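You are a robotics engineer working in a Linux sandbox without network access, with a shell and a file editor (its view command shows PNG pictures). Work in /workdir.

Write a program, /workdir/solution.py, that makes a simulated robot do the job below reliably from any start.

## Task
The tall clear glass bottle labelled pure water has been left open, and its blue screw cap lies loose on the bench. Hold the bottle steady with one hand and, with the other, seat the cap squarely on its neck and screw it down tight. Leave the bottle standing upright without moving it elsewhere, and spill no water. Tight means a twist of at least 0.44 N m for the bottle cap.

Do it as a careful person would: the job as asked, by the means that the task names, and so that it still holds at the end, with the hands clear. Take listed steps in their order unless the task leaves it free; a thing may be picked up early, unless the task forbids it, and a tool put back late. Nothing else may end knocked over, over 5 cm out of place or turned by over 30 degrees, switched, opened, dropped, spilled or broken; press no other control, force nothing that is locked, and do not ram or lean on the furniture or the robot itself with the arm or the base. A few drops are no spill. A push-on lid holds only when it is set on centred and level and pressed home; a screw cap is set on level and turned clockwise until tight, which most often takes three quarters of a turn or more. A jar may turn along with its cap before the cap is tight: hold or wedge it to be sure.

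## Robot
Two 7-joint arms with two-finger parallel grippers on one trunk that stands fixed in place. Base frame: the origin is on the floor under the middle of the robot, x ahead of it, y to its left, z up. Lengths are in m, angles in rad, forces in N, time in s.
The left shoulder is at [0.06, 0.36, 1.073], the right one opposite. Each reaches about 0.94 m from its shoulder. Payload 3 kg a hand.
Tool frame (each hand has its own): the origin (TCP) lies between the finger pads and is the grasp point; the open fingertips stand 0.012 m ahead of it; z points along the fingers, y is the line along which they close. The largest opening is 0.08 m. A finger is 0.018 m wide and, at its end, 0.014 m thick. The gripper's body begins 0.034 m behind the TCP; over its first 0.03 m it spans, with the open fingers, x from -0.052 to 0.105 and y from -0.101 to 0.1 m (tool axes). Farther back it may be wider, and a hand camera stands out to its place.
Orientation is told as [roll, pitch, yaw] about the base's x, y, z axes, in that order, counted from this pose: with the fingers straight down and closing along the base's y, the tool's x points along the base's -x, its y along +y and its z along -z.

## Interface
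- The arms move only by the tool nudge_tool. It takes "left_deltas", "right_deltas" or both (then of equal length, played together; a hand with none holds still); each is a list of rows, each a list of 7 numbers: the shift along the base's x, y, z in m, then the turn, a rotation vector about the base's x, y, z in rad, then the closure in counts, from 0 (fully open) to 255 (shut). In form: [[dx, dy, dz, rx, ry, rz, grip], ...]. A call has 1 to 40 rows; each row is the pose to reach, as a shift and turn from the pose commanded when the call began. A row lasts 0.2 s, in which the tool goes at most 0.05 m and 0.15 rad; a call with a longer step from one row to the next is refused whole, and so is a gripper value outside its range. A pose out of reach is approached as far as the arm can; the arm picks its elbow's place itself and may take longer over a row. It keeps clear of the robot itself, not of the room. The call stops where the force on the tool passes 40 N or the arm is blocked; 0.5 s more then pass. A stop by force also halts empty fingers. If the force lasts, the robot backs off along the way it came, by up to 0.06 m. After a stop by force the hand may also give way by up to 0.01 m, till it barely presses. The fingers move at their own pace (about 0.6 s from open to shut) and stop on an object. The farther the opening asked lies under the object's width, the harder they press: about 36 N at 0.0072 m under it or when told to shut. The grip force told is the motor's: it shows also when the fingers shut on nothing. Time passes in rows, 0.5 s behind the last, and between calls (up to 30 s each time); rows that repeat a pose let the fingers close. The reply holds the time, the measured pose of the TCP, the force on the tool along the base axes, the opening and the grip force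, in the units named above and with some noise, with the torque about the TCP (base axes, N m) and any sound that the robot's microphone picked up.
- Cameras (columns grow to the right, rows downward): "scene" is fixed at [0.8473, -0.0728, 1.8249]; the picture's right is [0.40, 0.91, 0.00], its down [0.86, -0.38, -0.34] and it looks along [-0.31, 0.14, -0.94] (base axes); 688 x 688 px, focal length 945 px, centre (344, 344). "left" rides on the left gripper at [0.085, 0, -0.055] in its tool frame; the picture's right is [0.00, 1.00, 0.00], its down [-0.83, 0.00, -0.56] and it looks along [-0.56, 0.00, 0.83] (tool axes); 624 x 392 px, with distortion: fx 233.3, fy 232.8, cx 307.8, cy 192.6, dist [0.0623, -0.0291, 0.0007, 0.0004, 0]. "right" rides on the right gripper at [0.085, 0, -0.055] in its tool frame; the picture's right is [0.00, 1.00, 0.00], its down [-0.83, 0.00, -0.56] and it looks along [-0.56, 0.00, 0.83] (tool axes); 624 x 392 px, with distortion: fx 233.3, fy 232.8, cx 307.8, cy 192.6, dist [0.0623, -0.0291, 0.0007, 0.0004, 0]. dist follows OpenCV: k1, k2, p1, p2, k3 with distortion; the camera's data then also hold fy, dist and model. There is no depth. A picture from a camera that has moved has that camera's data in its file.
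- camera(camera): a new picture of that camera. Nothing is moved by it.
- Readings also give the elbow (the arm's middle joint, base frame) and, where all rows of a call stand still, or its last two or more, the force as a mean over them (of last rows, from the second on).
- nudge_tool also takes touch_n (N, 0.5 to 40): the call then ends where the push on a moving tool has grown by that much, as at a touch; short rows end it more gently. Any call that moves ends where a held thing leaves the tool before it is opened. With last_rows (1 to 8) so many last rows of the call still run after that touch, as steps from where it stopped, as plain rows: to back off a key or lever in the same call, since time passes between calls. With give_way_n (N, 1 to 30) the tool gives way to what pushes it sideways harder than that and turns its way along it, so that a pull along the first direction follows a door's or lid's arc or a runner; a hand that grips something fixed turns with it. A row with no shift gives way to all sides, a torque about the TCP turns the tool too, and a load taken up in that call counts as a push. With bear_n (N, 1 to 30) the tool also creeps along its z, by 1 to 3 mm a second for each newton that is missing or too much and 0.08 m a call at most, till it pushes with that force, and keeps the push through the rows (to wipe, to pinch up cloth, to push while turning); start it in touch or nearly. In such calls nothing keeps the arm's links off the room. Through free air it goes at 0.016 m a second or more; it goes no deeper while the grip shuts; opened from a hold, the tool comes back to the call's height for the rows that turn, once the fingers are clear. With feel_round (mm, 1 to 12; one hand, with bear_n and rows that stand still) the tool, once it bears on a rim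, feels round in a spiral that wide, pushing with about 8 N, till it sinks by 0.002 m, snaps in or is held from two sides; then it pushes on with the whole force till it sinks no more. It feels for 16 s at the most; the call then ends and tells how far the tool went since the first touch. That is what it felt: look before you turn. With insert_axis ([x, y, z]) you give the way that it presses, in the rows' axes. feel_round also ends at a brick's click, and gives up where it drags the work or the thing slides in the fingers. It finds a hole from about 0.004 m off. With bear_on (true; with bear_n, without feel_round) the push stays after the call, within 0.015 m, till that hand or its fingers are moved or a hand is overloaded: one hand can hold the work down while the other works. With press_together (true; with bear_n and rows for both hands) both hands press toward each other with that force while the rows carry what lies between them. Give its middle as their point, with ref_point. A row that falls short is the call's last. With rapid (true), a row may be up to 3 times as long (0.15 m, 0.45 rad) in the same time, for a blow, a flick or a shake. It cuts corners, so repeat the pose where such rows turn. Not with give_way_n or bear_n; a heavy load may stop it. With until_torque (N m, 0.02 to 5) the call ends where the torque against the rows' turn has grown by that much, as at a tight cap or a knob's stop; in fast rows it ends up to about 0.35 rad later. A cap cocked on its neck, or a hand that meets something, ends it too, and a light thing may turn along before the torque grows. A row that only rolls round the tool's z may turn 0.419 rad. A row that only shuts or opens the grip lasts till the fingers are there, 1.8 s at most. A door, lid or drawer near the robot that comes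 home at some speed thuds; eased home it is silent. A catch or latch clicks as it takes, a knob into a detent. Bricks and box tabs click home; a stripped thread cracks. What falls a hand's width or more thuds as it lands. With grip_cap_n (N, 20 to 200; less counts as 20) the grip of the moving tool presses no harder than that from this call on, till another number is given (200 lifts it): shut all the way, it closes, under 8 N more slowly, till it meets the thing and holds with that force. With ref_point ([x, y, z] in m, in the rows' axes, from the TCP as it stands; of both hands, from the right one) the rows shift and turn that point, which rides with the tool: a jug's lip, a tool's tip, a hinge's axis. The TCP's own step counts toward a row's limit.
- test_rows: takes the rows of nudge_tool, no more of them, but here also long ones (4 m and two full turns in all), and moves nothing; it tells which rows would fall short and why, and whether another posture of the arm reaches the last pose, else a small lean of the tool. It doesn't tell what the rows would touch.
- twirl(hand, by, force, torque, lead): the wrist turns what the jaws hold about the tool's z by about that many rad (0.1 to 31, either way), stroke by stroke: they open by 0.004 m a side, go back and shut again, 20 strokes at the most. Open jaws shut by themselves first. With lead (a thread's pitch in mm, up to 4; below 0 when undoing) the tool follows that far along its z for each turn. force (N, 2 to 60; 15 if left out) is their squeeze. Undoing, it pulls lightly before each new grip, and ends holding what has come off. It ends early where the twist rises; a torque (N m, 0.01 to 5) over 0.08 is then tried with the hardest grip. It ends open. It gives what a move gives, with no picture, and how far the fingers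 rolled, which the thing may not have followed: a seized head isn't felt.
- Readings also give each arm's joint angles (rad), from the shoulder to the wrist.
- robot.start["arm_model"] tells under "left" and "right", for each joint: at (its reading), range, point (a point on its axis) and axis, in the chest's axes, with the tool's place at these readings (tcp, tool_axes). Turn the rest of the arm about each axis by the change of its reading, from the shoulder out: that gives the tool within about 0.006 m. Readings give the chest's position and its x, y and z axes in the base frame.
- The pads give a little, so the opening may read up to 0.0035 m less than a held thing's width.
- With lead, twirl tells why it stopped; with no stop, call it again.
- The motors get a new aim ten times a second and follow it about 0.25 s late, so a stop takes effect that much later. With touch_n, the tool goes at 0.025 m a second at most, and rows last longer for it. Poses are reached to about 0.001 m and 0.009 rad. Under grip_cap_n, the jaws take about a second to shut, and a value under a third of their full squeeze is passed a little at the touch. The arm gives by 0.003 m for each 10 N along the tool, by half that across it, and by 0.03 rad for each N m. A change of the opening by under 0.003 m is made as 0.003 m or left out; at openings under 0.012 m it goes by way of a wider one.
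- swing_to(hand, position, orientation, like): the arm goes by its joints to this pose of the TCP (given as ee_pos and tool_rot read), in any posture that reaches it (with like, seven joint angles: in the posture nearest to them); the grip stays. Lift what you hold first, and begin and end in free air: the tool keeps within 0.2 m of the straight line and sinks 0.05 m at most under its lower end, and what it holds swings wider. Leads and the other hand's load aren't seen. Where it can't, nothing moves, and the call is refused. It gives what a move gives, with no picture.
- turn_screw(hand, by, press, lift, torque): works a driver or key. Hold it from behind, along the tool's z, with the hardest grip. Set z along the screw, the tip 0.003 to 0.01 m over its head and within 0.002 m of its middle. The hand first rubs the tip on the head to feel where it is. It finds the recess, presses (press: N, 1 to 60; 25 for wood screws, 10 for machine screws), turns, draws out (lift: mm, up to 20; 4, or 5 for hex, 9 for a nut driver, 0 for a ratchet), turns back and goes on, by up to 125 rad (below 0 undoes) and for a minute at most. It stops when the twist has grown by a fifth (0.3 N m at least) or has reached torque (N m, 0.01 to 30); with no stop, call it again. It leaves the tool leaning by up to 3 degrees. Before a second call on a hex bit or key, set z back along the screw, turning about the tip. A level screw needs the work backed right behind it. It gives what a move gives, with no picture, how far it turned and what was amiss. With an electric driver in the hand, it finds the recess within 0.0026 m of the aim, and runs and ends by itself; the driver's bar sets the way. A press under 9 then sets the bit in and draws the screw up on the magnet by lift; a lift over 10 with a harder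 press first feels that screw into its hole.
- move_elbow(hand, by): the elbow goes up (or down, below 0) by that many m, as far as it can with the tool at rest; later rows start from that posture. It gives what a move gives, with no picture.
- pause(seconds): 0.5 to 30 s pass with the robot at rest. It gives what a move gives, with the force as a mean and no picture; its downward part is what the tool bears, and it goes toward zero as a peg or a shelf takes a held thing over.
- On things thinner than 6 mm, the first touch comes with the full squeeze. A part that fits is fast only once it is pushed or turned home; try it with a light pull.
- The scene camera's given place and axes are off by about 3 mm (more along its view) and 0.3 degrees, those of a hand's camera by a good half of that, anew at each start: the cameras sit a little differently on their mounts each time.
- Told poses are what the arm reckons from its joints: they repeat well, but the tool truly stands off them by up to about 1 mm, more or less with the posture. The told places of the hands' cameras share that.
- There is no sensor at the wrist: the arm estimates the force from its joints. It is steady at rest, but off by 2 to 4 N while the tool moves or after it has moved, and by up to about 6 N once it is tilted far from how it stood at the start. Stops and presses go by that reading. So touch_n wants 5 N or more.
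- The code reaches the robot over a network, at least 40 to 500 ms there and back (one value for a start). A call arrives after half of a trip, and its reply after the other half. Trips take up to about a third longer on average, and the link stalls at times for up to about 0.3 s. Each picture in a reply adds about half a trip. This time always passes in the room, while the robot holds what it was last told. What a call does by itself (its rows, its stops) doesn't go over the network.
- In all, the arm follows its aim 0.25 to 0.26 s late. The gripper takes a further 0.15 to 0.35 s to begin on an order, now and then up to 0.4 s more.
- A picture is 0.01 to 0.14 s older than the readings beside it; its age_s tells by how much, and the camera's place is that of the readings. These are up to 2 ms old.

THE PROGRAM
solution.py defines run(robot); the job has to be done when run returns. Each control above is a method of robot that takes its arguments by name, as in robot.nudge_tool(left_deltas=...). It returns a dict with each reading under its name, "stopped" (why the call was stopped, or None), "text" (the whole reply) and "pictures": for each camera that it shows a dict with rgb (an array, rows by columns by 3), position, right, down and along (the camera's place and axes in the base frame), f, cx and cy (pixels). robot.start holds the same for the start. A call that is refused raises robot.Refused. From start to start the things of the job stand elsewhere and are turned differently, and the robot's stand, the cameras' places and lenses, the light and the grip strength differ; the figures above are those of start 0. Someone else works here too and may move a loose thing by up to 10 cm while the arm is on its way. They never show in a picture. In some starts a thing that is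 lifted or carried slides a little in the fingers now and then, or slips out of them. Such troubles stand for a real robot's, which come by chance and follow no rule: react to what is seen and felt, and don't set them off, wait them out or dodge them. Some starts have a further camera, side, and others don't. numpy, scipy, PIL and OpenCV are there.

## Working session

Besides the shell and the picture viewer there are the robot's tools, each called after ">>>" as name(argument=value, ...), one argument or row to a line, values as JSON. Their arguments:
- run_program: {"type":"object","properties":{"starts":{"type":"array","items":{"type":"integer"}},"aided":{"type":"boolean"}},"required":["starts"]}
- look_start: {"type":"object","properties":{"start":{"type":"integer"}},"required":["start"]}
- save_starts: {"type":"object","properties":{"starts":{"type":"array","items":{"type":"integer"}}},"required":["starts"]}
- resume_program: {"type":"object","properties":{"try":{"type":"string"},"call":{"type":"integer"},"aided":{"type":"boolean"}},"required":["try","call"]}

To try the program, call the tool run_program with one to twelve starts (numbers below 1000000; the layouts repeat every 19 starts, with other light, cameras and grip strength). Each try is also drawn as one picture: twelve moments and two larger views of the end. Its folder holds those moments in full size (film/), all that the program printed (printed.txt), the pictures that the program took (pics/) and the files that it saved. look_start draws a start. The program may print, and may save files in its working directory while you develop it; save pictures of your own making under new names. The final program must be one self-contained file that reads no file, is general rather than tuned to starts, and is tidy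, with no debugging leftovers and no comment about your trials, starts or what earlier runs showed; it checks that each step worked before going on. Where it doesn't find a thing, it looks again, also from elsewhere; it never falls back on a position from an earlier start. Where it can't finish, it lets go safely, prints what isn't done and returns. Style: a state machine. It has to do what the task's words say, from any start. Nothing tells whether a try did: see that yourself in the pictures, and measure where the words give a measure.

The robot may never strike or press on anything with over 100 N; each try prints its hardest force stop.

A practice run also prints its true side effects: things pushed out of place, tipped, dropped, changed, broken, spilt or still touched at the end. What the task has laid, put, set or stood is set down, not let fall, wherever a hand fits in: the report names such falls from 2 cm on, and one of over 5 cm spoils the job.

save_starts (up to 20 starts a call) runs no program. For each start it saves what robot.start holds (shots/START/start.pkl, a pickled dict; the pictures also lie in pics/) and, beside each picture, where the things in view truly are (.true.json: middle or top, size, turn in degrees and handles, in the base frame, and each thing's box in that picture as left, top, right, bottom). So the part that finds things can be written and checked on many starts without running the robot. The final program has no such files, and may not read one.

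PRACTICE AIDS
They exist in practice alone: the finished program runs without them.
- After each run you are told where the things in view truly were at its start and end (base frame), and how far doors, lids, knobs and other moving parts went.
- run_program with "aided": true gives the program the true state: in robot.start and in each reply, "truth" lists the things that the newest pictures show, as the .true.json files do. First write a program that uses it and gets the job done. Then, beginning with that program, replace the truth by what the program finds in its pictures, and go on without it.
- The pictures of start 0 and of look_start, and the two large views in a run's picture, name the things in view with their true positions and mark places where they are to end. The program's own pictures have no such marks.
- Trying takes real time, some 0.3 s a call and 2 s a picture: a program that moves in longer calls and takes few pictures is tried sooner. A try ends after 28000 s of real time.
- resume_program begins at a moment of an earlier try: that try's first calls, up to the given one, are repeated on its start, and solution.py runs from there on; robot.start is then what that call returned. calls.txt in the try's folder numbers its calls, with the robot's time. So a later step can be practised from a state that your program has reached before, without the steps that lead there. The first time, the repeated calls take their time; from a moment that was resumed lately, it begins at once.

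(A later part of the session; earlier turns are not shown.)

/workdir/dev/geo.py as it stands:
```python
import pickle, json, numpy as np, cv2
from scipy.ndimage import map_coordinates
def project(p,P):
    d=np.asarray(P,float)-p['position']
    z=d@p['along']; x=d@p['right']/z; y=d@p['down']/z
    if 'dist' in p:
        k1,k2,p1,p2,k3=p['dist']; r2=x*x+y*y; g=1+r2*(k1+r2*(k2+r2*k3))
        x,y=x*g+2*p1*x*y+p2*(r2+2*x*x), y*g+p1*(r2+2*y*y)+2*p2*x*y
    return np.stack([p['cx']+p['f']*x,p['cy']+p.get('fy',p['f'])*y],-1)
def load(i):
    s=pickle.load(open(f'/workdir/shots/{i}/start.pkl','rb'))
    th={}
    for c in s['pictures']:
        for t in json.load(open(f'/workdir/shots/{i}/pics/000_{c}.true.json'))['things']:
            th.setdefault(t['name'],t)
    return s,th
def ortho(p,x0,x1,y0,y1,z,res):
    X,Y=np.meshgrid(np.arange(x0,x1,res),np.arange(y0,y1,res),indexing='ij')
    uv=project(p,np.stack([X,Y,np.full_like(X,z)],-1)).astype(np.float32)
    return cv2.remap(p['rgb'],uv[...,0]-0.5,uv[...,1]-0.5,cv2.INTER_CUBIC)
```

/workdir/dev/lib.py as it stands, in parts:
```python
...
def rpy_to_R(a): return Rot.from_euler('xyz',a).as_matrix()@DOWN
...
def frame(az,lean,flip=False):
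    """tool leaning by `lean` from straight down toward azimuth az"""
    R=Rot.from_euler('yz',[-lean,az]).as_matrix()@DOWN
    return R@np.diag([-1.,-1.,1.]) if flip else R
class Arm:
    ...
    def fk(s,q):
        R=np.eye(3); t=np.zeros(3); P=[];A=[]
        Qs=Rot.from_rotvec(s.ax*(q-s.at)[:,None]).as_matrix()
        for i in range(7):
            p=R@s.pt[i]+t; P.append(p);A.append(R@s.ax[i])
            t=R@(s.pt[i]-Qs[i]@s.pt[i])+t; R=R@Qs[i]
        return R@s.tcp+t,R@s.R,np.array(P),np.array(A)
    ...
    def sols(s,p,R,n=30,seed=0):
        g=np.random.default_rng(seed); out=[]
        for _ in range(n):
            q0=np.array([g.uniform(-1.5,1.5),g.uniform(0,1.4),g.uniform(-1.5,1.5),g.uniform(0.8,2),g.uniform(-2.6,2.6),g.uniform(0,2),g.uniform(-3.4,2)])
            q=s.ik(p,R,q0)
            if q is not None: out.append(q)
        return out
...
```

View /workdir/dev/a.png

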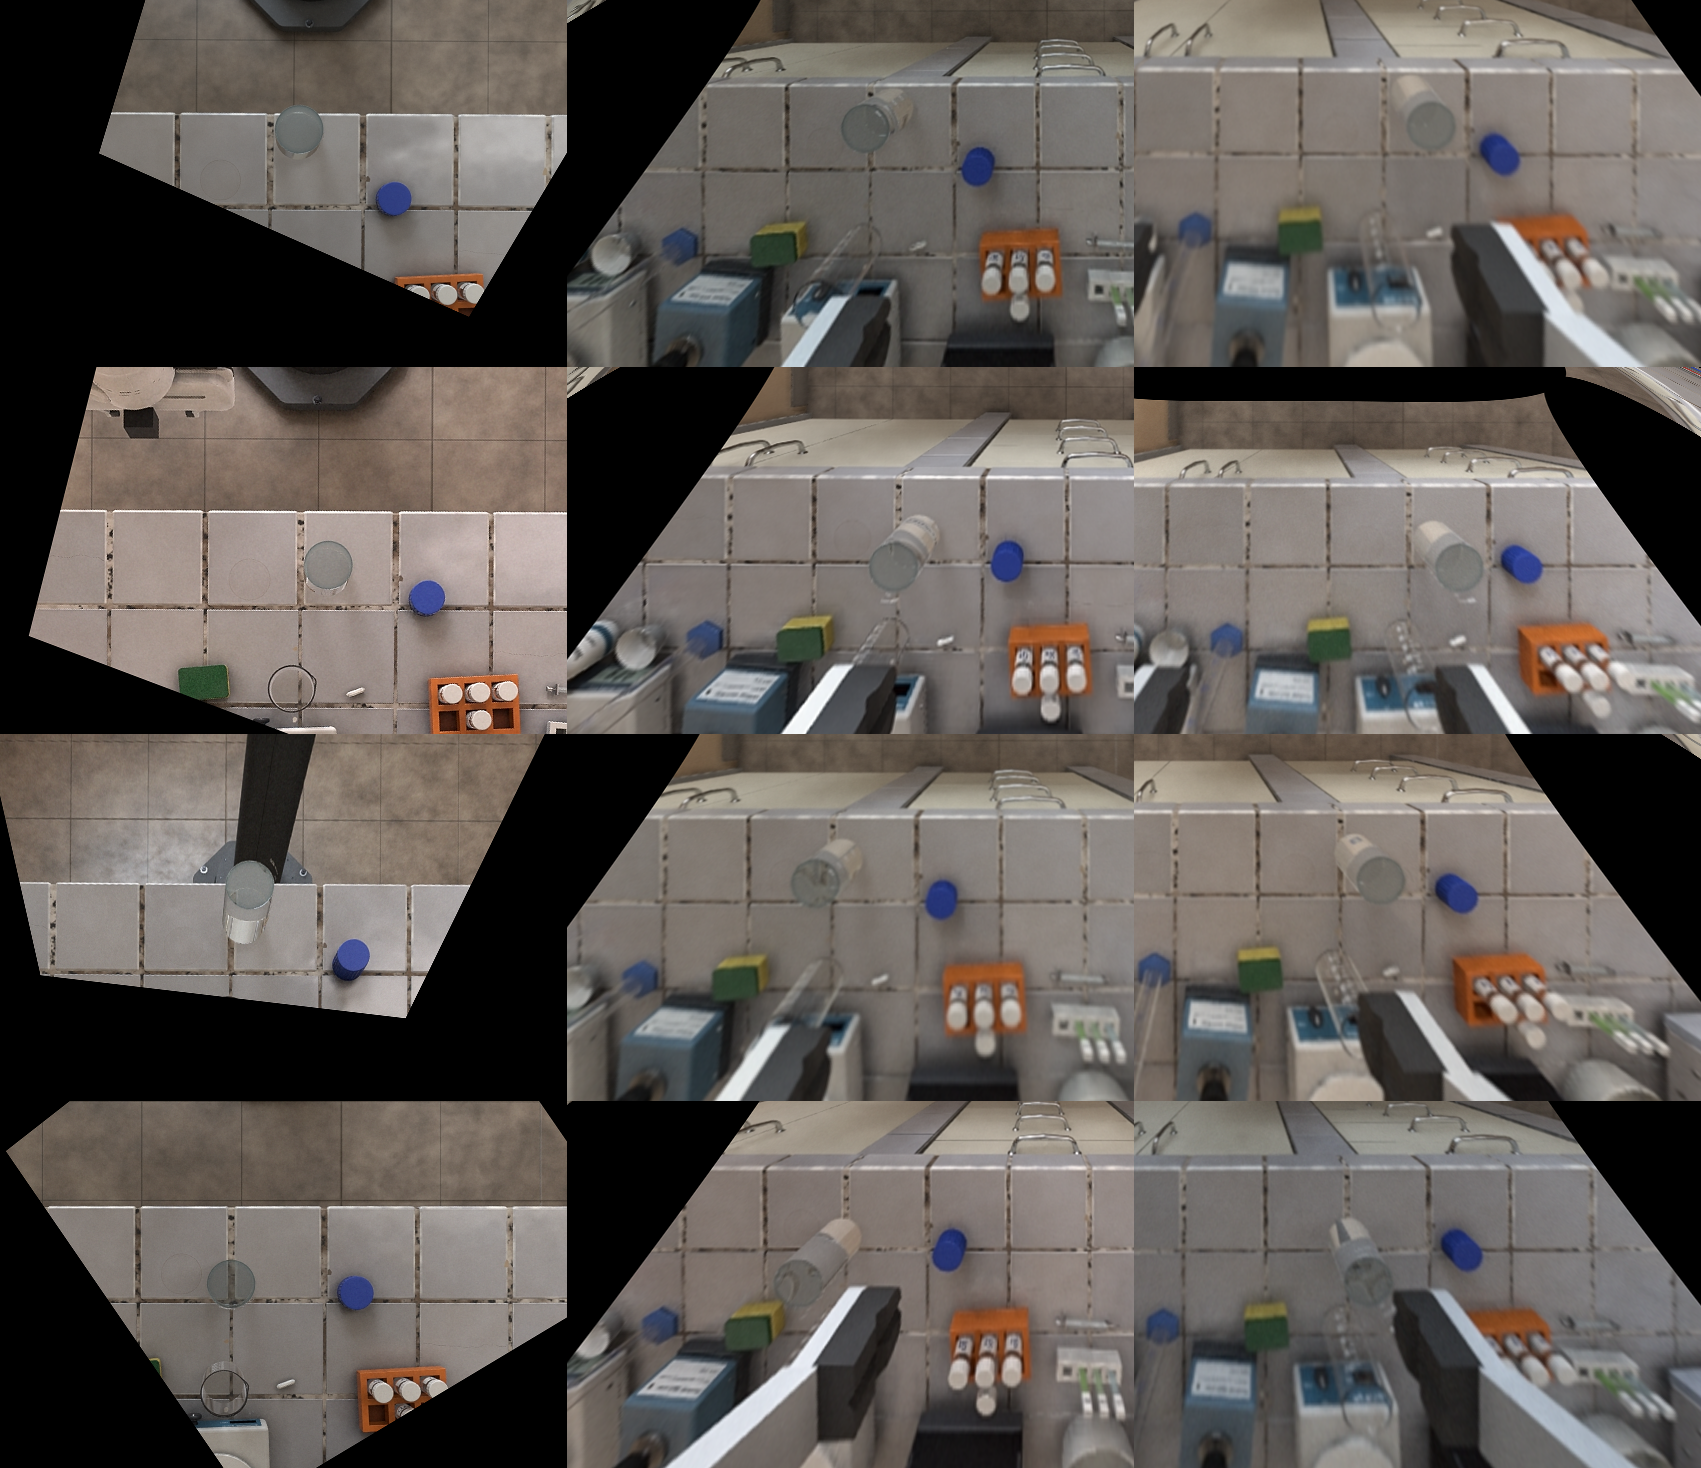

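```bash
cd /workdir/dev; cat > ring.py <<'E'
from geo import *
import sys,time
WZ=0.938;WR=0.037
def visible(p,P):
    d=P-p['position']; z=d@p['along']
    uv=project(p,P); h,w=p['rgb'].shape[:2]
    return (z>0.02)&(np.linalg.norm(d,axis=-1)<1.9*z)&(uv[...,0]>2)&(uv[...,0]<w-2)&(uv[...,1]>2)&(uv[...,1]<h-2),uv
res=0.002
xs=np.arange(0.5,1.05,res); ys=np.arange(-0.55,0.45,res)
X,Y=np.meshgrid(xs,ys,indexing='ij'); G=np.stack([X,Y,np.full_like(X,WZ)],-1)
def kern():
    n=int(WR/res)+4; u,v=np.meshgrid(np.arange(-n,n+1)*res,np.arange(-n,n+1)*res,indexing='ij'); r=np.hypot(u,v)+1e-9
    w=np.exp(-0.5*((r-WR)/0.0012)**2); w/=w.sum(); return (w*u/r).astype('f4'),(w*v/r).astype('f4')
KX,KY=kern()
def maps(p,e1,e2,s1=1.0,s2=0.7):
    ok,uv=visible(p,G); uv=(uv-0.5).astype('f4')
    L=np.log(cv2.GaussianBlur(p['rgb'].astype('f4'),(0,0),0.7)+8)
    O=cv2.remap(L,uv[...,0],uv[...,1],cv2.INTER_LINEAR,borderMode=cv2.BORDER_REPLICATE)
    out=[]
    for f,e,s in ((O[...,0]-0.7*O[...,1]-0.3*O[...,2],e1,s1),(O.mean(-1),e2,s2)):
        f=cv2.GaussianBlur(f,(0,0),s); gx,gy=np.gradient(f); m=ok/np.sqrt(gx*gx+gy*gy+e*e)
        out.append(cv2.filter2D((gx*m).astype('f4'),-1,KX)+cv2.filter2D((gy*m).astype('f4'),-1,KY))
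    return out
if __name__=='__main__':
  D=[load(i) for i in range(79)]
  for e1,e2,w in [(0.003,0.01,0),(0.003,0.01,0.5),(0.003,0.01,1),(0.006,0.02,0.5),(0.0015,0.005,0.5)]:
    R=[];C=[]
    for i,(s,th) in enumerate(D):
        c=th['pure water bottle']['centre']; near=np.hypot(X-c[0],Y-c[1]); tot=0
        for cam,p in s['pictures'].items():
            a,b=maps(p,e1,e2); m=(a+w*b)/(1+w)
            R.append((m[near<0.012].max(),m[near>0.02].max(),i,cam))
            tot=tot+cv2.dilate(m,np.ones((5,5)) if cam in('scene','side') else np.ones((3,3)))
        C.append((tot[near<0.012].max(),tot[near>0.02].max(),i))
    a=np.array([r[:2] for r in R]); c=np.array(C)
    print(e1,e2,w,'single true pct',np.percentile(a[:,0],[0,2,10,50]).round(2),'false',np.percentile(a[:,1],[50,90,100]).round(2),'wrong',(a[:,0]<a[:,1]).sum(),'comb',np.percentile(c[:,0],[0,10,50]).round(2),np.percentile(c[:,1],[50,90,100]).round(2),(c[:,0]/c[:,1]).min().round(2))
    print('   ',[(round(float(r[0]),2),round(float(r[1]),2),*r[2:]) for r in sorted(R)[:8]])
E
time python3 ring.py
```

```text
0.003 0.01 0 single true pct [0.31 0.59 0.77 0.94] false [0.68 0.86 0.9 ] wrong 33 comb [1.72 2.43 2.75] [1.29 1.47 1.65] 1.36
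    [(0.31, 0.65, 72, 'left'), (0.33, 0.65, 53, 'left'), (0.39, 0.63, 15, 'left'), (0.45, 0.7, 61, 'left'), (0.48, 0.86, 34, 'left'), (0.62, 0.74, 63, 'right'), (0.63, 0.86, 31, 'right'), (0.64, 0.84, 12, 'right')]
0.003 0.01 0.5 single true pct [0.26 0.48 0.74 0.88] false [0.64 0.72 0.77] wrong 16 comb [1.5  2.37 2.61] [0.99 1.08 1.31] 1.48
    [(0.26, 0.63, 72, 'left'), (0.3, 0.62, 53, 'left'), (0.34, 0.63, 61, 'left'), (0.39, 0.7, 34, 'left'), (0.4, 0.61, 15, 'left'), (0.5, 0.56, 9, 'scene'), (0.55, 0.67, 72, 'right'), (0.6, 0.53, 3, 'left')]
0.003 0.01 1 single true pct [0.24 0.39 0.72 0.87] false [0.67 0.73 0.76] wrong 18 comb [1.4  2.31 2.54] [0.98 1.08 1.41] 1.54
    [(0.24, 0.67, 72, 'left'), (0.29, 0.66, 53, 'left'), (0.32, 0.66, 61, 'left'), (0.35, 0.58, 9, 'scene'), (0.36, 0.7, 34, 'left'), (0.4, 0.64, 15, 'left'), (0.51, 0.71, 72, 'right'), (0.53, 0.6, 0, 'scene')]
0.006 0.02 0.5 single true pct [0.22 0.44 0.68 0.82] false [0.58 0.65 0.69] wrong 17 comb [1.35 2.21 2.44] [0.89 1.01 1.19] 1.5
    [(0.22, 0.58, 72, 'left'), (0.26, 0.57, 53, 'left'), (0.3, 0.59, 61, 'left'), (0.32, 0.62, 34, 'left'), (0.35, 0.54, 15, 'left'), (0.47, 0.61, 72, 'right'), (0.49, 0.52, 9, 'scene'), (0.54, 0.63, 15, 'right')]
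0.0015 0.005 0.5 single true pct [0.28 0.49 0.77 0.91] false [0.69 0.76 0.82] wrong 16 comb [1.56 2.43 2.66] [1.04 1.15 1.37] 1.45
    [(0.28, 0.66, 72, 'left'), (0.32, 0.64, 53, 'left'), (0.36, 0.65, 61, 'left'), (0.42, 0.66, 15, 'left'), (0.42, 0.74, 34, 'left'), (0.51, 0.6, 9, 'scene'), (0.59, 0.72, 72, 'right'), (0.61, 0.58, 3, 'left')]
real	0m57.438s
user	0m54.447s
sys	0m4.129s
```

```bash
cd /workdir/dev; cat > plan1.py <<'E'
from lib import *
from geo import load
s,_=load(0); arms={h:Arm(s,h) for h in('left','right')}
def stretch(h,p,z):
    d=p-0.207*z-arms[h].pt[0]; a=d@z; b=np.linalg.norm(d-a*z); return np.hypot(a,b-0.088)
def lean(h,p,span,lim=0.705):
    az=np.arctan2(*(p-arms[h].pt[0])[1::-1])
    for t in np.arange(0,1.3,0.02):
        if stretch(h,p,frame(az+span,t)[:,2])<lim: return round(np.degrees(t))
    return 99
caps={4:(.79,.1),9:(.79,.05),12:(.79,.1),17:(.74,.05)}
for i in range(19):
    s,th=load(i); b=np.array(th['pure water bottle']['centre']); c=th.get('bottle cap',{}).get('centre') or (*caps[i],0)
    print(i,b[:2],c[:2],{h:(lean(h,np.array([c[0],c[1],0.88]),0),lean(h,np.array([b[0],b[1],1.06]),0),lean(h,np.array([b[0],b[1],1.03]),0.6)) for h in arms})
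    if i in(0,4,5,7,13,15,16):
      for h,A in arms.items():
        rad=np.arctan2(*(b-A.pt[0])[1::-1]); sg=1 if h=='right' else -1
        for off in(-0.3,0,0.15,0.3,0.45,0.6):
            R=frame(rad+sg*off,np.pi/2,True); p=np.array([b[0],b[1],0.925])-0.009*R[:,2]
            S=A.sols(p,R,40)
            def sc(q):
                P=A.fk(q)[2]; return min(np.minimum(q-A.rng[:,0],A.rng[:,1]-q).min(),0.3)+3*min(P[4][2]-0.925,0.05)+min(P[3][2],1.15)
            if S:
                q=max(S,key=sc); P=A.fk(q)[2]; print('    ',h,'az %.0f off %.2f'%(np.degrees(rad+sg*off),off),q.round(2),'elbow',P[3].round(2),'wrist',P[4].round(3),'str %.3f'%np.linalg.norm(P[4]-P[0]))
            else: print('    ',h,off,'none')
E
time python3 plan1.py
```

```text
0 [ 0.69  -0.054] [0.79, 0.1] {'left': (0, 0, 0), 'right': (23, 0, 0)}
     left az -16 off -0.30 [ 1.41  0.9  -0.84  1.83 -2.5   0.74  0.18] elbow [0.17 0.09 1.23] wrist [ 0.478 -0.009  1.012] str 0.561
     left az -33 off 0.00 [ 1.73  1.53 -1.3   1.85 -2.8   0.74  1.16] elbow [0.09 0.03 1.07] wrist [ 0.465 -0.003  0.96 ] str 0.556
     left az -42 off 0.15 [-0.42  1.12  1.07  1.83  2.69  0.71 -0.62] elbow [0.37 0.42 1.17] wrist [0.563 0.128 0.997] str 0.559
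     left az -51 off 0.30 [-0.03  0.75  0.58  1.85  2.56  0.85 -0.01] elbow [0.33 0.32 1.26] wrist [0.553 0.113 1.013] str 0.555
     left az -59 off 0.45 [0.01 0.75 0.51 1.82 2.33 0.88 0.18] elbow [0.33 0.32 1.26] wrist [0.566 0.123 1.012] str 0.562
     left az -68 off 0.60 [0.03 0.76 0.46 1.78 2.11 0.93 0.34] elbow [0.33 0.32 1.25] wrist [0.58  0.135 1.008] str 0.571
     right az 9 off -0.30 [ 1.43  0.84 -0.92  2.04 -2.51  0.81  0.25] elbow [ 0.16 -0.1   1.25] wrist [ 0.473 -0.065  1.01 ] str 0.511
     right az 26 off 0.00 [ 1.72  1.45 -1.27  2.07 -2.8   0.84  1.13] elbow [ 0.09 -0.04  1.09] wrist [ 0.461 -0.077  0.962] str 0.503
     right az 34 off 0.15 [-0.66  1.02  1.08  2.05  2.7   0.81 -0.6 ] elbow [ 0.33 -0.48  1.2 ] wrist [ 0.54  -0.217  0.998] str 0.507
     right az 43 off 0.30 [-0.61  0.93  1.01  2.02  2.49  0.75 -0.33] elbow [ 0.33 -0.46  1.23] wrist [ 0.552 -0.223  1.008] str 0.515
     right az 52 off 0.45 [-0.14  0.62  0.48  2.04  2.38  0.99  0.15] elbow [ 0.31 -0.36  1.29] wrist [ 0.545 -0.215  1.012] str 0.510
     right az 60 off 0.60 [-0.12  0.63  0.42  1.99  2.16  1.04  0.3 ] elbow [ 0.31 -0.36  1.28] wrist [ 0.561 -0.229  1.009] str 0.522
1 [ 0.738 -0.126] [0.74, 0.05] {'left': (0, 18, 21), 'right': (1, 0, 0)}
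2 [ 0.707 -0.257] [0.74, 0.05] {'left': (0, 38, 47), 'right': (1, 0, 0)}
3 [ 0.683 -0.195] [0.74, 0.1] {'left': (0, 18, 21), 'right': (9, 0, 0)}
4 [ 0.8   -0.008] (0.79, 0.1) {'left': (0, 16, 17), 'right': (23, 15, 15)}
     left az -9 off -0.30 [ 1.15  1.07 -0.83  1.48 -2.41  0.58  0.12] elbow [0.24 0.11 1.18] wrist [0.585 0.016 1.012] str 0.631
     left az -26 off 0.00 [ 1.39  1.52 -1.29  1.51 -2.8   0.62  1.08] elbow [0.19 0.06 1.07] wrist [0.572 0.019 0.967] str 0.624
     left az -35 off 0.15 [-0.34  1.21  1.02  1.49  2.66  0.57 -0.54] elbow [0.38 0.4  1.14] wrist [0.649 0.153 1.   ] str 0.629
     left az -44 off 0.30 [0.01 0.91 0.5  1.52 2.51 0.72 0.08] elbow [0.35 0.32 1.21] wrist [0.639 0.136 1.013] str 0.623
     left az -52 off 0.45 [0.01 0.92 0.47 1.49 2.26 0.76 0.29] elbow [0.36 0.32 1.21] wrist [0.648 0.147 1.009] str 0.628
     left az -61 off 0.60 [0.02 0.94 0.42 1.45 2.03 0.83 0.48] elbow [0.36 0.32 1.2 ] wrist [0.659 0.161 1.003] str 0.635
     right az 8 off -0.30 [ 1.15  1.06 -0.84  1.51 -2.42  0.59  0.14] elbow [ 0.24 -0.11  1.18] wrist [ 0.584 -0.027  1.012] str 0.624
     right az 25 off 0.00 [ 1.39  1.51 -1.28  1.55 -2.81  0.64  1.08] elbow [ 0.19 -0.06  1.07] wrist [ 0.572 -0.031  0.967] str 0.618
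     right az 34 off 0.15 [-0.37  1.2   1.02  1.52  2.66  0.58 -0.55] elbow [ 0.37 -0.41  1.15] wrist [ 0.647 -0.167  1.   ] str 0.622
     right az 43 off 0.30 [-0.02  0.88  0.5   1.55  2.52  0.74  0.07] elbow [ 0.35 -0.33  1.22] wrist [ 0.636 -0.15   1.013] str 0.617
     right az 51 off 0.45 [-0.01  0.9   0.46  1.53  2.27  0.77  0.28] elbow [ 0.35 -0.33  1.21] wrist [ 0.646 -0.161  1.01 ] str 0.622
     right az 60 off 0.60 [0.   0.92 0.42 1.48 2.05 0.85 0.47] elbow [ 0.36 -0.33  1.21] wrist [ 0.657 -0.175  1.004] str 0.629
5 [ 0.656 -0.19 ] [0.74, 0.05] {'left': (0, 13, 13), 'right': (1, 0, 0)}
     left az -26 off -0.30 [ 1.47  1.03 -0.83  1.56 -2.43  0.61  0.14] elbow [0.15 0.07 1.19] wrist [ 0.456 -0.108  1.012] str 0.616
     left az -43 off 0.00 [ 1.73  1.54 -1.31  1.59 -2.8   0.65  1.12] elbow [0.09 0.03 1.06] wrist [ 0.443 -0.102  0.963] str 0.610
     left az -51 off 0.15 [-0.13  1.24  1.08  1.56  2.66  0.58 -0.62] elbow [0.38 0.33 1.14] wrist [0.561 0.011 0.997] str 0.616
     left az -60 off 0.30 [0.2  0.9  0.59 1.59 2.5  0.72 0.01] elbow [0.34 0.26 1.22] wrist [ 0.547 -0.004  1.013] str 0.610
     left az -68 off 0.45 [0.2  0.91 0.56 1.56 2.25 0.74 0.23] elbow [0.34 0.26 1.21] wrist [0.558 0.004 1.011] str 0.616
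     left az -77 off 0.60 [0.22 0.92 0.51 1.52 2.01 0.81 0.42] elbow [0.34 0.26 1.21] wrist [0.572 0.012 1.005] str 0.623
     right az -1 off -0.30 [ 1.49  0.78 -1.05  2.32 -2.5   0.9   0.32] elbow [ 0.15 -0.12  1.27] wrist [ 0.441 -0.157  1.009] str 0.436
     right az 16 off 0.00 [ 1.71  1.31 -1.24  2.36 -2.78  0.96  1.06] elbow [ 0.09 -0.04  1.13] wrist [ 0.427 -0.176  0.968] str 0.424
     right az 25 off 0.15 [-1.    0.9   1.12  2.35  2.69  0.94 -0.58] elbow [ 0.27 -0.55  1.24] wrist [ 0.479 -0.323  0.999] str 0.428
     right az 33 off 0.30 [-0.86  0.68  0.97  2.33  2.52  0.95 -0.24] elbow [ 0.27 -0.49  1.29] wrist [ 0.487 -0.326  1.01 ] str 0.433
     right az 42 off 0.45 [-0.33  0.44  0.42  2.33  2.41  1.15  0.13] elbow [ 0.26 -0.39  1.33] wrist [ 0.487 -0.325  1.012] str 0.433
     right az 50 off 0.60 [ 0.97  0.67 -0.91  2.35  2.55  1.61  0.61] elbow [ 0.25 -0.2   1.29] wrist [ 0.479 -0.324  0.997] str 0.428
6 [ 0.775 -0.153] [0.79, 0.1] {'left': (0, 33, 39), 'right': (23, 0, 0)}
7 [ 0.725 -0.259] [0.74, 0.05] {'left': (0, 45, 57), 'right': (1, 0, 0)}
     left az -26 off -0.30 [ 1.05  1.2  -0.5   0.95 -2.3   0.49 -0.28] elbow [0.25 0.1  1.12] wrist [ 0.541 -0.143  1.01 ] str 0.699
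     left az -43 off 0.00 [ 1.33  1.58 -1.3   0.9  -2.7   0.37  0.94] elbow [0.21 0.07 1.05] wrist [ 0.519 -0.164  0.977] str 0.703
     left az -52 off 0.15 [ 0.28  1.37  0.94  0.88  2.46  0.34 -0.29] elbow [0.35 0.21 1.09] wrist [ 0.61  -0.074  1.009] str 0.704
     left az -60 off 0.30 [0.64 1.13 0.13 0.99 2.49 0.6  0.43] elbow [0.31 0.16 1.13] wrist [ 0.585 -0.09   1.005] str 0.695
     left az -69 off 0.45 [ 0.76  1.15 -0.13  0.99  2.4   0.78  0.71] elbow [0.3  0.15 1.13] wrist [ 0.593 -0.079  0.992] str 0.695
     left az -77 off 0.60 [ 0.71  1.2  -0.11  0.91  2.2   0.89  0.85] elbow [0.31 0.16 1.11] wrist [ 0.613 -0.063  0.983] str 0.702
     right az -9 off -0.30 [ 1.28  0.9  -1.03  2.12 -2.5   0.79  0.35] elbow [ 0.21 -0.12  1.24] wrist [ 0.516 -0.197  1.008] str 0.489
     right az 9 off 0.00 [ 1.44  1.28 -1.22  2.18 -2.82  0.92  1.  ] elbow [ 0.18 -0.06  1.13] wrist [ 0.5   -0.218  0.973] str 0.473
     right az 17 off 0.15 [-1.03  1.01  1.11  2.16  2.7   0.85 -0.62] elbow [ 0.27 -0.57  1.21] wrist [ 0.534 -0.372  0.997] str 0.480
     right az 26 off 0.30 [-0.83  0.74  0.88  2.15  2.53  0.89 -0.21] elbow [ 0.28 -0.5   1.27] wrist [ 0.538 -0.369  1.011] str 0.483
     right az 34 off 0.45 [-0.37  0.53  0.38  2.15  2.41  1.07  0.17] elbow [ 0.28 -0.41  1.31] wrist [ 0.538 -0.369  1.012] str 0.482
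     right az 43 off 0.60 [ 2.21 -0.85 -2.18  2.05  2.    0.76  0.09] elbow [ 0.27 -0.54  1.24] wrist [ 0.562 -0.401  1.013] str 0.507
8 [ 0.7   -0.114] [0.79, 0.15] {'left': (0, 8, 8), 'right': (34, 0, 0)}
9 [ 0.723 -0.128] (0.79, 0.05) {'left': (1, 15, 16), 'right': (14, 0, 0)}
10 [ 0.708 -0.077] [0.74, 0.15] {'left': (0, 5, 3), 'right': (18, 0, 0)}
11 [ 0.667 -0.178] [0.74, 0.1] {'left': (0, 13, 13), 'right': (9, 0, 0)}
12 [ 0.774 -0.151] (0.79, 0.1) {'left': (0, 32, 38), 'right': (23, 0, 0)}
13 [ 0.752 -0.158] [0.79, 0.1] {'left': (0, 28, 32), 'right': (23, 0, 0)}
     left az -20 off -0.30 [ 1.19  1.12 -0.75  1.26 -2.35  0.52 -0.01] elbow [0.23 0.09 1.15] wrist [ 0.549 -0.085  1.013] str 0.664
     left az -37 off 0.00 [-0.08  1.35  1.09  1.31  2.84  0.59 -0.82] elbow [0.38 0.31 1.1 ] wrist [0.618 0.023 0.985] str 0.657
     left az -45 off 0.15 [-0.04  1.3   1.02  1.25  2.6   0.46 -0.51] elbow [0.38 0.3  1.12] wrist [0.631 0.026 1.002] str 0.665
     left az -54 off 0.30 [0.22 1.04 0.54 1.29 2.43 0.61 0.12] elbow [0.35 0.25 1.17] wrist [0.617 0.011 1.012] str 0.660
     left az -63 off 0.45 [0.22 1.05 0.51 1.27 2.15 0.66 0.36] elbow [0.35 0.25 1.17] wrist [0.625 0.02  1.007] str 0.663
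     left az -71 off 0.60 [0.23 1.07 0.47 1.23 1.92 0.75 0.57] elbow [0.36 0.25 1.16] wrist [0.637 0.031 0.999] str 0.669
     right az -1 off -0.30 [ 1.26  0.92 -0.96  1.95 -2.49  0.74  0.28] elbow [ 0.21 -0.11  1.23] wrist [ 0.536 -0.13   1.01 ] str 0.533
     right az 16 off 0.00 [ 1.47  1.37 -1.24  2.   -2.82  0.84  1.04] elbow [ 0.17 -0.05  1.11] wrist [ 0.523 -0.146  0.969] str 0.521
     right az 25 off 0.15 [-0.78  1.05  1.07  1.97  2.7   0.77 -0.6 ] elbow [ 0.32 -0.52  1.19] wrist [ 0.577 -0.294  0.997] str 0.527
     right az 33 off 0.30 [-0.67  0.89  0.93  1.95  2.5   0.76 -0.26] elbow [ 0.32 -0.48  1.23] wrist [ 0.584 -0.296  1.01 ] str 0.532
     right az 42 off 0.45 [-0.24  0.64  0.42  1.96  2.38  0.98  0.19] elbow [ 0.31 -0.39  1.28] wrist [ 0.58  -0.29   1.011] str 0.529
     right az 51 off 0.60 [-0.22  0.66  0.36  1.92  2.17  1.03  0.33] elbow [ 0.32 -0.39  1.27] wrist [ 0.593 -0.307  1.008] str 0.539
14 [ 0.699 -0.173] [0.79, 0.1] {'left': (0, 18, 19), 'right': (23, 0, 0)}
15 [ 0.818 -0.186] [0.79, 0.1] {'left': (0, 99, 99), 'right': (23, 3, 2)}
     left az -19 off -0.30 [ 0.61  1.32  0.09  0.66 -2.5   0.53 -0.66] elbow [0.32 0.17 1.07] wrist [ 0.63  -0.066  0.994] str 0.716
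     left 0 none
     left az -44 off 0.15 [0.55 1.4  0.25 0.49 2.56 0.32 0.31] elbow [0.33 0.17 1.05] wrist [ 0.645 -0.054  1.009] str 0.719
     left az -53 off 0.30 [ 0.65  1.32 -0.11  0.66  2.52  0.53  0.67] elbow [0.33 0.17 1.07] wrist [ 0.644 -0.047  0.994] str 0.716
     left az -62 off 0.45 [ 0.69  1.36 -0.32  0.65  2.45  0.71  0.91] elbow [0.33 0.17 1.06] wrist [ 0.654 -0.029  0.979] str 0.716
     left 0.6 none
     right az -4 off -0.30 [ 1.09  1.03 -0.94  1.7  -2.45  0.63  0.25] elbow [ 0.26 -0.13  1.19] wrist [ 0.604 -0.148  1.01 ] str 0.588
     right az 13 off 0.00 [ 1.25  1.36 -1.2   1.76 -2.84  0.76  0.98] elbow [ 0.23 -0.08  1.11] wrist [ 0.591 -0.163  0.974] str 0.575
     right az 22 off 0.15 [-0.72  1.16  1.06  1.73  2.68  0.66 -0.61] elbow [ 0.34 -0.51  1.16] wrist [ 0.636 -0.312  0.997] str 0.583
     right az 30 off 0.30 [-0.36  0.81  0.58  1.75  2.54  0.8  -0.  ] elbow [ 0.33 -0.41  1.24] wrist [ 0.631 -0.295  1.013] str 0.578
     right az 39 off 0.45 [-0.23  0.77  0.4   1.73  2.34  0.88  0.25] elbow [ 0.33 -0.39  1.25] wrist [ 0.636 -0.304  1.01 ] str 0.582
     right az 47 off 0.60 [-0.21  0.79  0.35  1.69  2.13  0.95  0.41] elbow [ 0.34 -0.39  1.24] wrist [ 0.646 -0.321  1.006] str 0.591
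16 [ 0.793 -0.167] [0.79, 0.1] {'left': (0, 42, 53), 'right': (23, 0, 0)}
     left az -19 off -0.30 [ 0.96  1.19 -0.55  1.   -2.3   0.49 -0.23] elbow [0.28 0.12 1.13] wrist [ 0.595 -0.079  1.011] str 0.695
     left az -36 off 0.00 [ 1.24  1.57 -1.29  0.97 -2.72  0.4   0.95] elbow [0.24 0.09 1.05] wrist [ 0.576 -0.099  0.976] str 0.697
     left az -44 off 0.15 [ 0.11  1.38  1.    0.94  2.47  0.34 -0.37] elbow [0.37 0.26 1.09] wrist [0.66  0.006 1.007] str 0.700
     left az -53 off 0.30 [0.51 1.1  0.13 1.04 2.51 0.63 0.41] elbow [0.33 0.2  1.14] wrist [ 0.635 -0.016  1.006] str 0.690
     left az -62 off 0.45 [ 0.63  1.12 -0.12  1.04  2.41  0.8   0.69] elbow [0.33 0.18 1.14] wrist [ 0.641 -0.004  0.993] str 0.690
     left az -70 off 0.60 [0.51 1.17 0.03 0.96 2.11 0.86 0.79] elbow [0.34 0.2  1.12] wrist [0.66  0.015 0.987] str 0.698
     right az -2 off -0.30 [ 1.16  0.99 -0.94  1.79 -2.47  0.67  0.26] elbow [ 0.24 -0.12  1.21] wrist [ 0.578 -0.135  1.01 ] str 0.569
     right az 15 off 0.00 [ 1.35  1.37 -1.22  1.85 -2.83  0.78  1.01] elbow [ 0.21 -0.07  1.11] wrist [ 0.565 -0.15   0.972] str 0.556
     right az 23 off 0.15 [-0.73  1.12  1.07  1.82  2.69  0.7  -0.61] elbow [ 0.33 -0.51  1.17] wrist [ 0.615 -0.299  0.997] str 0.563
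     right az 32 off 0.30 [-0.36  0.77  0.59  1.83  2.55  0.84 -0.02] elbow [ 0.33 -0.41  1.25] wrist [ 0.61  -0.283  1.013] str 0.559
     right az 41 off 0.45 [-0.22  0.73  0.41  1.81  2.36  0.91  0.22] elbow [ 0.33 -0.39  1.26] wrist [ 0.616 -0.293  1.011] str 0.564
     right az 49 off 0.60 [-0.21  0.74  0.36  1.77  2.15  0.97  0.38] elbow [ 0.33 -0.39  1.25] wrist [ 0.627 -0.309  1.007] str 0.573
17 [ 0.749 -0.123] (0.74, 0.05) {'left': (0, 21, 23), 'right': (1, 0, 0)}
18 [ 0.691 -0.206] [0.79, 0.05] {'left': (1, 22, 25), 'right': (14, 0, 0)}
real	0m35.298s
user	0m35.421s
sys	0m0.040s
```

```bash
cd /workdir/dev; cat > fing.py <<'E'
from geo import *
ims=[]
for i in range(79):
    s,_=load(i)
    for h in('left','right'): ims.append(s['pictures'][h]['rgb'])
ims=np.array(ims); m=ims.astype('f4').mean(0)
def z(im): return cv2.resize(im[240:392,40:260,::-1].astype('u1'),None,fx=4,fy=4,interpolation=cv2.INTER_CUBIC)
sh=[cv2.Laplacian(cv2.GaussianBlur(im[250:392,40:260,1],(0,0),.7),cv2.CV_32F).var() for im in ims]; o=np.argsort(sh)
cv2.imwrite('a.png',np.vstack([np.hstack([z(m),z(ims[o[-1]])]),np.hstack([z(ims[o[-5]]),z(ims[o[0]])])])); print(o[-1],o[-5],o[0])
E
python3 fing.py
```

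```text
139 28 27
```

View /workdir/dev/a.png

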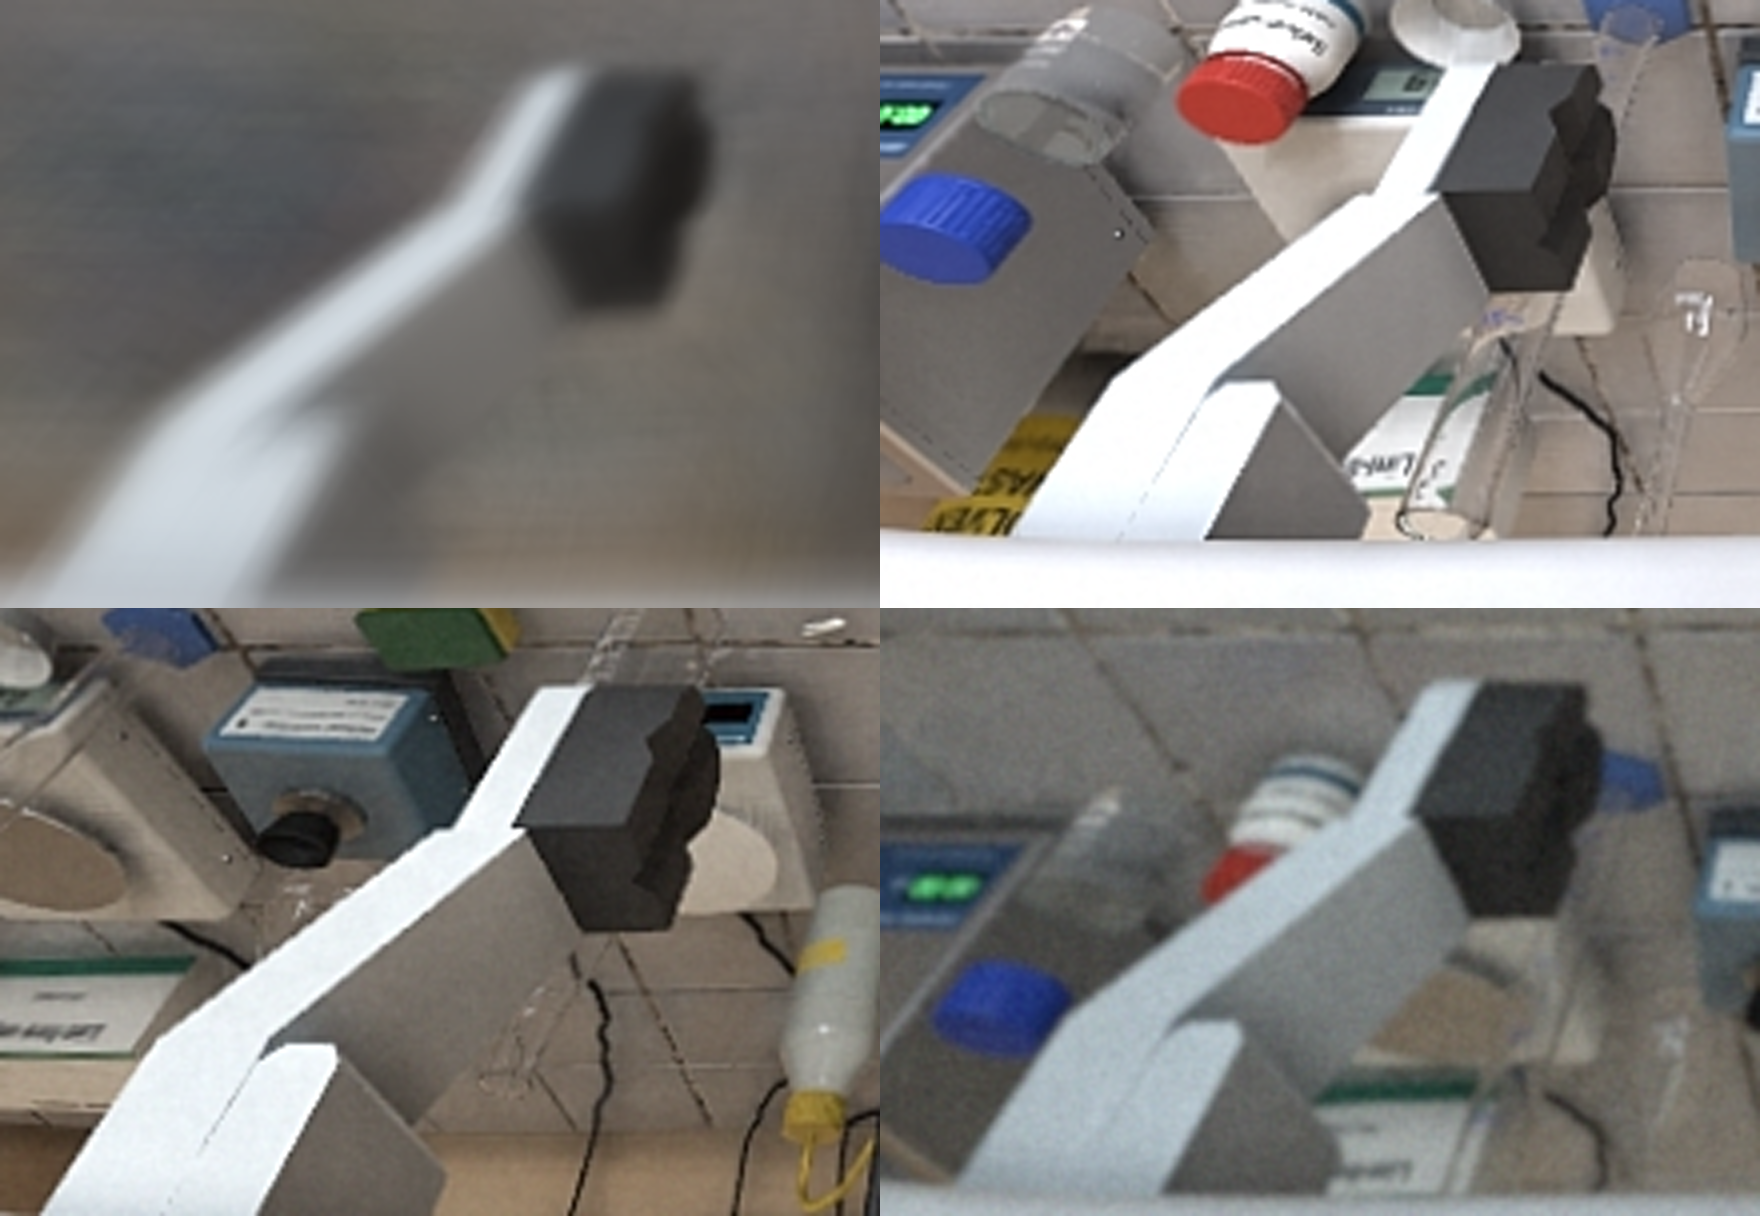

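```bash
cd /workdir/dev; cat > fing2.py <<'E'
from geo import *
from lib import rpy_to_R
from scipy.optimize import minimize
np.set_printoptions(precision=4,suppress=True,linewidth=200)
pics=[]
for i in range(79):
    s,_=load(i)
    for h in('left','right'):
        p=s['pictures'][h]; R=rpy_to_R(s[h+'_tool_rot']); t=np.array(s[h+'_ee_pos'])
        q=dict(p); q['position']=(p['position']-t)@R
        for k in('right','down','along'): q[k]=p[k]@R
        q['w']=s[h+'_grip_width']
        L=cv2.GaussianBlur(np.log(p['rgb'].astype('f4').mean(-1)+15),(0,0),1.0); q['L']=L; q['g']=np.gradient(L)[::-1]
        pics.append(q)
for k in('position','right','along'): print(k,np.mean([q[k] for q in pics],0),np.std([q[k] for q in pics],0))
def back(p,uv,axis,val):
    K=np.array([[p['f'],0,p['cx']],[0,p['fy'],p['cy']],[0,0,1]])
    x,y=cv2.undistortPoints(np.array(uv,float).reshape(1,1,2),K,p['dist']).ravel()
    d=x*p['right']+y*p['down']+p['along']; return p['position']+d*(val-p['position'][axis])/d[axis]
p=pics[28]
def px(u,v): return (40+u/4,240+(v-608)/4)
for n,uv,ax,val in [('A0',(590,686),0,.009),('A1',(514,827),0,.009),('E1',(680,686),0,.009),('B1',(582,930),0,-.009),('F1',(672,930),0,-.009),('C0',(528,836),0,.0095),('C1',(272,1037),0,.0105),('D0',(336,1046),0,.0105),('D1',(256,1210),0,.0105),('G0',(540,688),0,.009),('G1',(455,830),0,.009),('H0',(435,832),0,.0095),('H1',(160,1040),0,.0105)]:
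    print(n,back(p,px(*uv),ax,val))
pickle.dump(pics,open('fpics.pkl','wb'))
E
python3 fing2.py
```

```text
position [ 0.0851  0.     -0.0557] [0.0007 0.0007 0.0004]
right [-0.  1. -0.] [0.0011 0.     0.001 ]
along [-0.5622  0.      0.827 ] [0.0008 0.001  0.0006]
A0 [ 0.009  -0.0483  0.0081]
A1 [ 0.009  -0.0483 -0.0071]
E1 [ 0.009  -0.0393  0.008 ]
B1 [-0.009  -0.0477 -0.0066]
F1 [-0.009  -0.039  -0.0068]
C0 [ 0.0095 -0.0464 -0.0083]
C1 [ 0.0105 -0.0565 -0.024 ]
D0 [ 0.0105 -0.0516 -0.0246]
D1 [ 0.0105 -0.0508 -0.0341]
G0 [ 0.009  -0.0532  0.008 ]
G1 [ 0.009  -0.0532 -0.0073]
H0 [ 0.0095 -0.0545 -0.0078]
H1 [ 0.0105 -0.0644 -0.0243]
```

```bash
cd /workdir/dev; cat > fing3.py <<'E'
from geo import *
from scipy.optimize import minimize
np.set_printoptions(precision=5,suppress=True,linewidth=200)
pics=pickle.load(open('fpics.pkl','rb'))
# from, to (x, y beyond the pad face, z), sign: +1 brighter on the outer side
SEG=np.array([[.009,.0095,.009,.009,.0095,-.005],
 [.007,.0090,-.006,-.007,.0090,-.006],
 [.0096,.0090,-.0095,.0104,.0167,-.0215],
 [.0105,.0125,-.0245,.0105,.012,-.031],
 [.009,.008,.0095,.009,.002,.0095],
 [-.009,.001,-.006,-.009,.007,-.006],
 [.009,.0145,.008,.009,.0145,-.005],
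 [.0096,.0165,-.0085,.0104,.0245,-.0215]])
SGN=np.array([1,1,1,1,1,1,-1,-1])
def samples(p,SEG,d):
    t=np.linspace(0,1,10)[None,:,None]; P=SEG[:,None,:3]*(1-t)+SEG[:,None,3:]*t+[0,p['w']/2,0]
    out=[]
    for side in(-1,1):
        uv=project(p,P*[1,side,1]-d)-.5; e=uv[:,-1]-uv[:,0]; n=np.stack([-e[:,1],e[:,0]],-1)/np.linalg.norm(e,axis=1)[:,None]*(-side)
        g=np.stack([map_coordinates(G,[uv[...,1],uv[...,0]],order=1,mode='nearest') for G in p['g']],-1)
        out.append((g*n[:,None]).sum(-1)*SGN[:,None])
    return np.array(out)
def score(p,SEG,d): return np.tanh(samples(p,SEG,d)/0.2).mean()
def calib(p,SEG):
    g=np.arange(-.006,.0061,.0015); best=max(([a,b,c] for a in g for b in g for c in g),key=lambda d:score(p,SEG,np.array(d)))
    r=minimize(lambda d:-score(p,SEG,d/1000),np.array(best)*1000,method='Nelder-Mead',options=dict(initial_simplex=np.array(best)*1000+np.r_[np.zeros((1,3)),np.eye(3)*.7],xatol=.02,fatol=1e-5))
    return r.x/1000,-r.fun
def refine(p,SEG,d):
    r=minimize(lambda d:-score(p,SEG,d/1000),d*1000,method='Nelder-Mead',options=dict(initial_simplex=d*1000+np.r_[np.zeros((1,3)),np.eye(3)*.5],xatol=.02,fatol=1e-5)); return r.x/1000,-r.fun
if __name__=='__main__':
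  D=[calib(p,SEG) for p in pics]
  for it in range(4):
    d=np.array([x[0] for x in D]); print('mean',d.mean(0),'std',d.std(0),'score',np.percentile([x[1] for x in D],[0,5,50]))
    print(np.mean([samples(p,SEG,x).mean((0,2)) for p,x in zip(pics,d)],0))
    d=d-d.mean(0)*[1,0,1] if it==0 else d
    for k in range(len(SEG)):
        ax=2 if k in(4,5) else 1
        def f(v):
            S=SEG.copy(); S[k,ax]+=v[0]/1000; S[k,3+ax]+=v[1]/1000
            return -np.mean([np.tanh(samples(p,S,x)[:,k]/0.2).mean() for p,x in zip(pics[::2],d[::2])])
        v=minimize(f,[0,0],method='Nelder-Mead',options=dict(initial_simplex=[[0,0],[.7,.5],[-.5,.7]],xatol=.02,fatol=1e-4)).x; SEG[k,ax]+=v[0]/1000; SEG[k,3+ax]+=v[1]/1000
    D=[refine(p,SEG,x) for p,x in zip(pics,d)]
  print(SEG.round(4).tolist()); pickle.dump((SEG,D),open('fseg.pkl','wb'))
  d=np.array([x[0] for x in D]); pos=np.array([p['position'] for p in pics]); print(np.corrcoef(d.T,pos.T).round(2)); print((d+pos).mean(0),(d+pos).std(0))
E
time python3 fing3.py
```

```text
mean [ 0.00079 -0.00006 -0.00109] std [0.00177 0.00131 0.00205] score [0.29749 0.38237 0.45361]
[ 0.28992  0.20218  0.14527  0.12434 -0.03095 -0.0896   0.19293  0.24594]
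mean [-0.      -0.00006 -0.00005] std [0.00175 0.00129 0.00199] score [0.31949 0.50775 0.57696]
[ 0.30317  0.27746  0.15683  0.18549  0.0014  -0.00206  0.21537  0.25068]
mean [-0.00001 -0.00006 -0.     ] std [0.00175 0.0013  0.00199] score [0.32048 0.50837 0.57746]
[ 0.30398  0.2779   0.15686  0.1862   0.00167 -0.00215  0.21627  0.24995]
mean [-0.      -0.00006  0.00003] std [0.00175 0.0013  0.00199] score [0.32063 0.5092  0.57778]
[ 0.30442  0.27781  0.15698  0.18667  0.00171 -0.00212  0.21637  0.25028]
[[0.009, 0.0089, 0.009, 0.009, 0.0092, -0.005], [0.007, 0.0083, -0.006, -0.007, 0.0083, -0.006], [0.0096, 0.0091, -0.0095, 0.0104, 0.0162, -0.0215], [0.0105, 0.0114, -0.0245, 0.0105, 0.0112, -0.031], [0.009, 0.008, 0.0124, 0.009, 0.002, 0.0111], [-0.009, 0.001, -0.0045, -0.009, 0.007, -0.0021], [0.009, 0.0141, 0.008, 0.009, 0.0142, -0.005], [0.0096, 0.0163, -0.0085, 0.0104, 0.0242, -0.0215]]
[[ 1.   -0.02 -0.63 -0.37  0.08 -0.05]
 [-0.02  1.    0.04  0.01 -0.43 -0.07]
 [-0.63  0.04  1.   -0.03 -0.09 -0.17]
 [-0.37  0.01 -0.03  1.   -0.04  0.07]
 [ 0.08 -0.43 -0.09 -0.04  1.    0.06]
 [-0.05 -0.07 -0.17  0.07  0.06  1.  ]]
[ 0.08512 -0.00004 -0.05565] [0.00163 0.00117 0.00196]
real	1m14.340s
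user	1m13.679s
sys	0m0.824s
```

```bash
cd /workdir/dev; sed -i 's/^ \[.009,.008,.0095,.009,.002,.0095\],/ [.009,.001,.0095,.009,.007,.0095],/; s/^ \[-.009,.001,-.006,-.009,.007,-.006\],/ [-.009,.007,-.006,-.009,.001,-.006],/' fing3.py; sed -i 's/d=d-d.mean(0)\*\[1,0,1\] if it==0 else d/d=d-d.mean(0)*[1,0,1]/' fing3.py; time python3 fing3.py
```

```text
mean [ 0.00079 -0.00006 -0.00056] std [0.0017  0.00118 0.00196] score [0.56402 0.58209 0.65687]
[0.29475 0.27932 0.13857 0.13892 0.09554 0.15994 0.18546 0.22093]
mean [-0.00001 -0.00006  0.00003] std [0.00168 0.00117 0.00194] score [0.62321 0.63604 0.71715]
[0.30603 0.28093 0.15813 0.18804 0.14394 0.16152 0.21761 0.25215]
mean [ 0.00001 -0.00006  0.00001] std [0.00168 0.00117 0.00194] score [0.62313 0.63638 0.71705]
[0.306   0.28107 0.15812 0.18773 0.14398 0.16176 0.21761 0.25244]
mean [ 0.      -0.00006  0.00002] std [0.00168 0.00117 0.00194] score [0.62353 0.63671 0.71697]
[0.30621 0.28112 0.15809 0.18782 0.14394 0.16204 0.21772 0.25253]
[[0.009, 0.009, 0.009, 0.009, 0.0092, -0.005], [0.007, 0.0084, -0.006, -0.007, 0.0084, -0.006], [0.0096, 0.0092, -0.0095, 0.0104, 0.0163, -0.0215], [0.0105, 0.0115, -0.0245, 0.0105, 0.0113, -0.031], [0.009, 0.001, 0.0087, 0.009, 0.007, 0.0088], [-0.009, 0.007, -0.0059, -0.009, 0.001, -0.0058], [0.009, 0.0142, 0.008, 0.009, 0.0143, -0.005], [0.0096, 0.0163, -0.0085, 0.0104, 0.0242, -0.0215]]
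[[ 1.   -0.06 -0.61 -0.44  0.12 -0.01]
 [-0.06  1.    0.05  0.06 -0.48 -0.01]
 [-0.61  0.05  1.    0.   -0.11 -0.22]
 [-0.44  0.06  0.    1.   -0.04  0.07]
 [ 0.12 -0.48 -0.11 -0.04  1.    0.06]
 [-0.01 -0.01 -0.22  0.07  0.06  1.  ]]
[ 0.08512 -0.00005 -0.0557 ] [0.00151 0.00103 0.0019 ]
real	1m22.905s
user	1m22.159s
sys	0m0.726s
```

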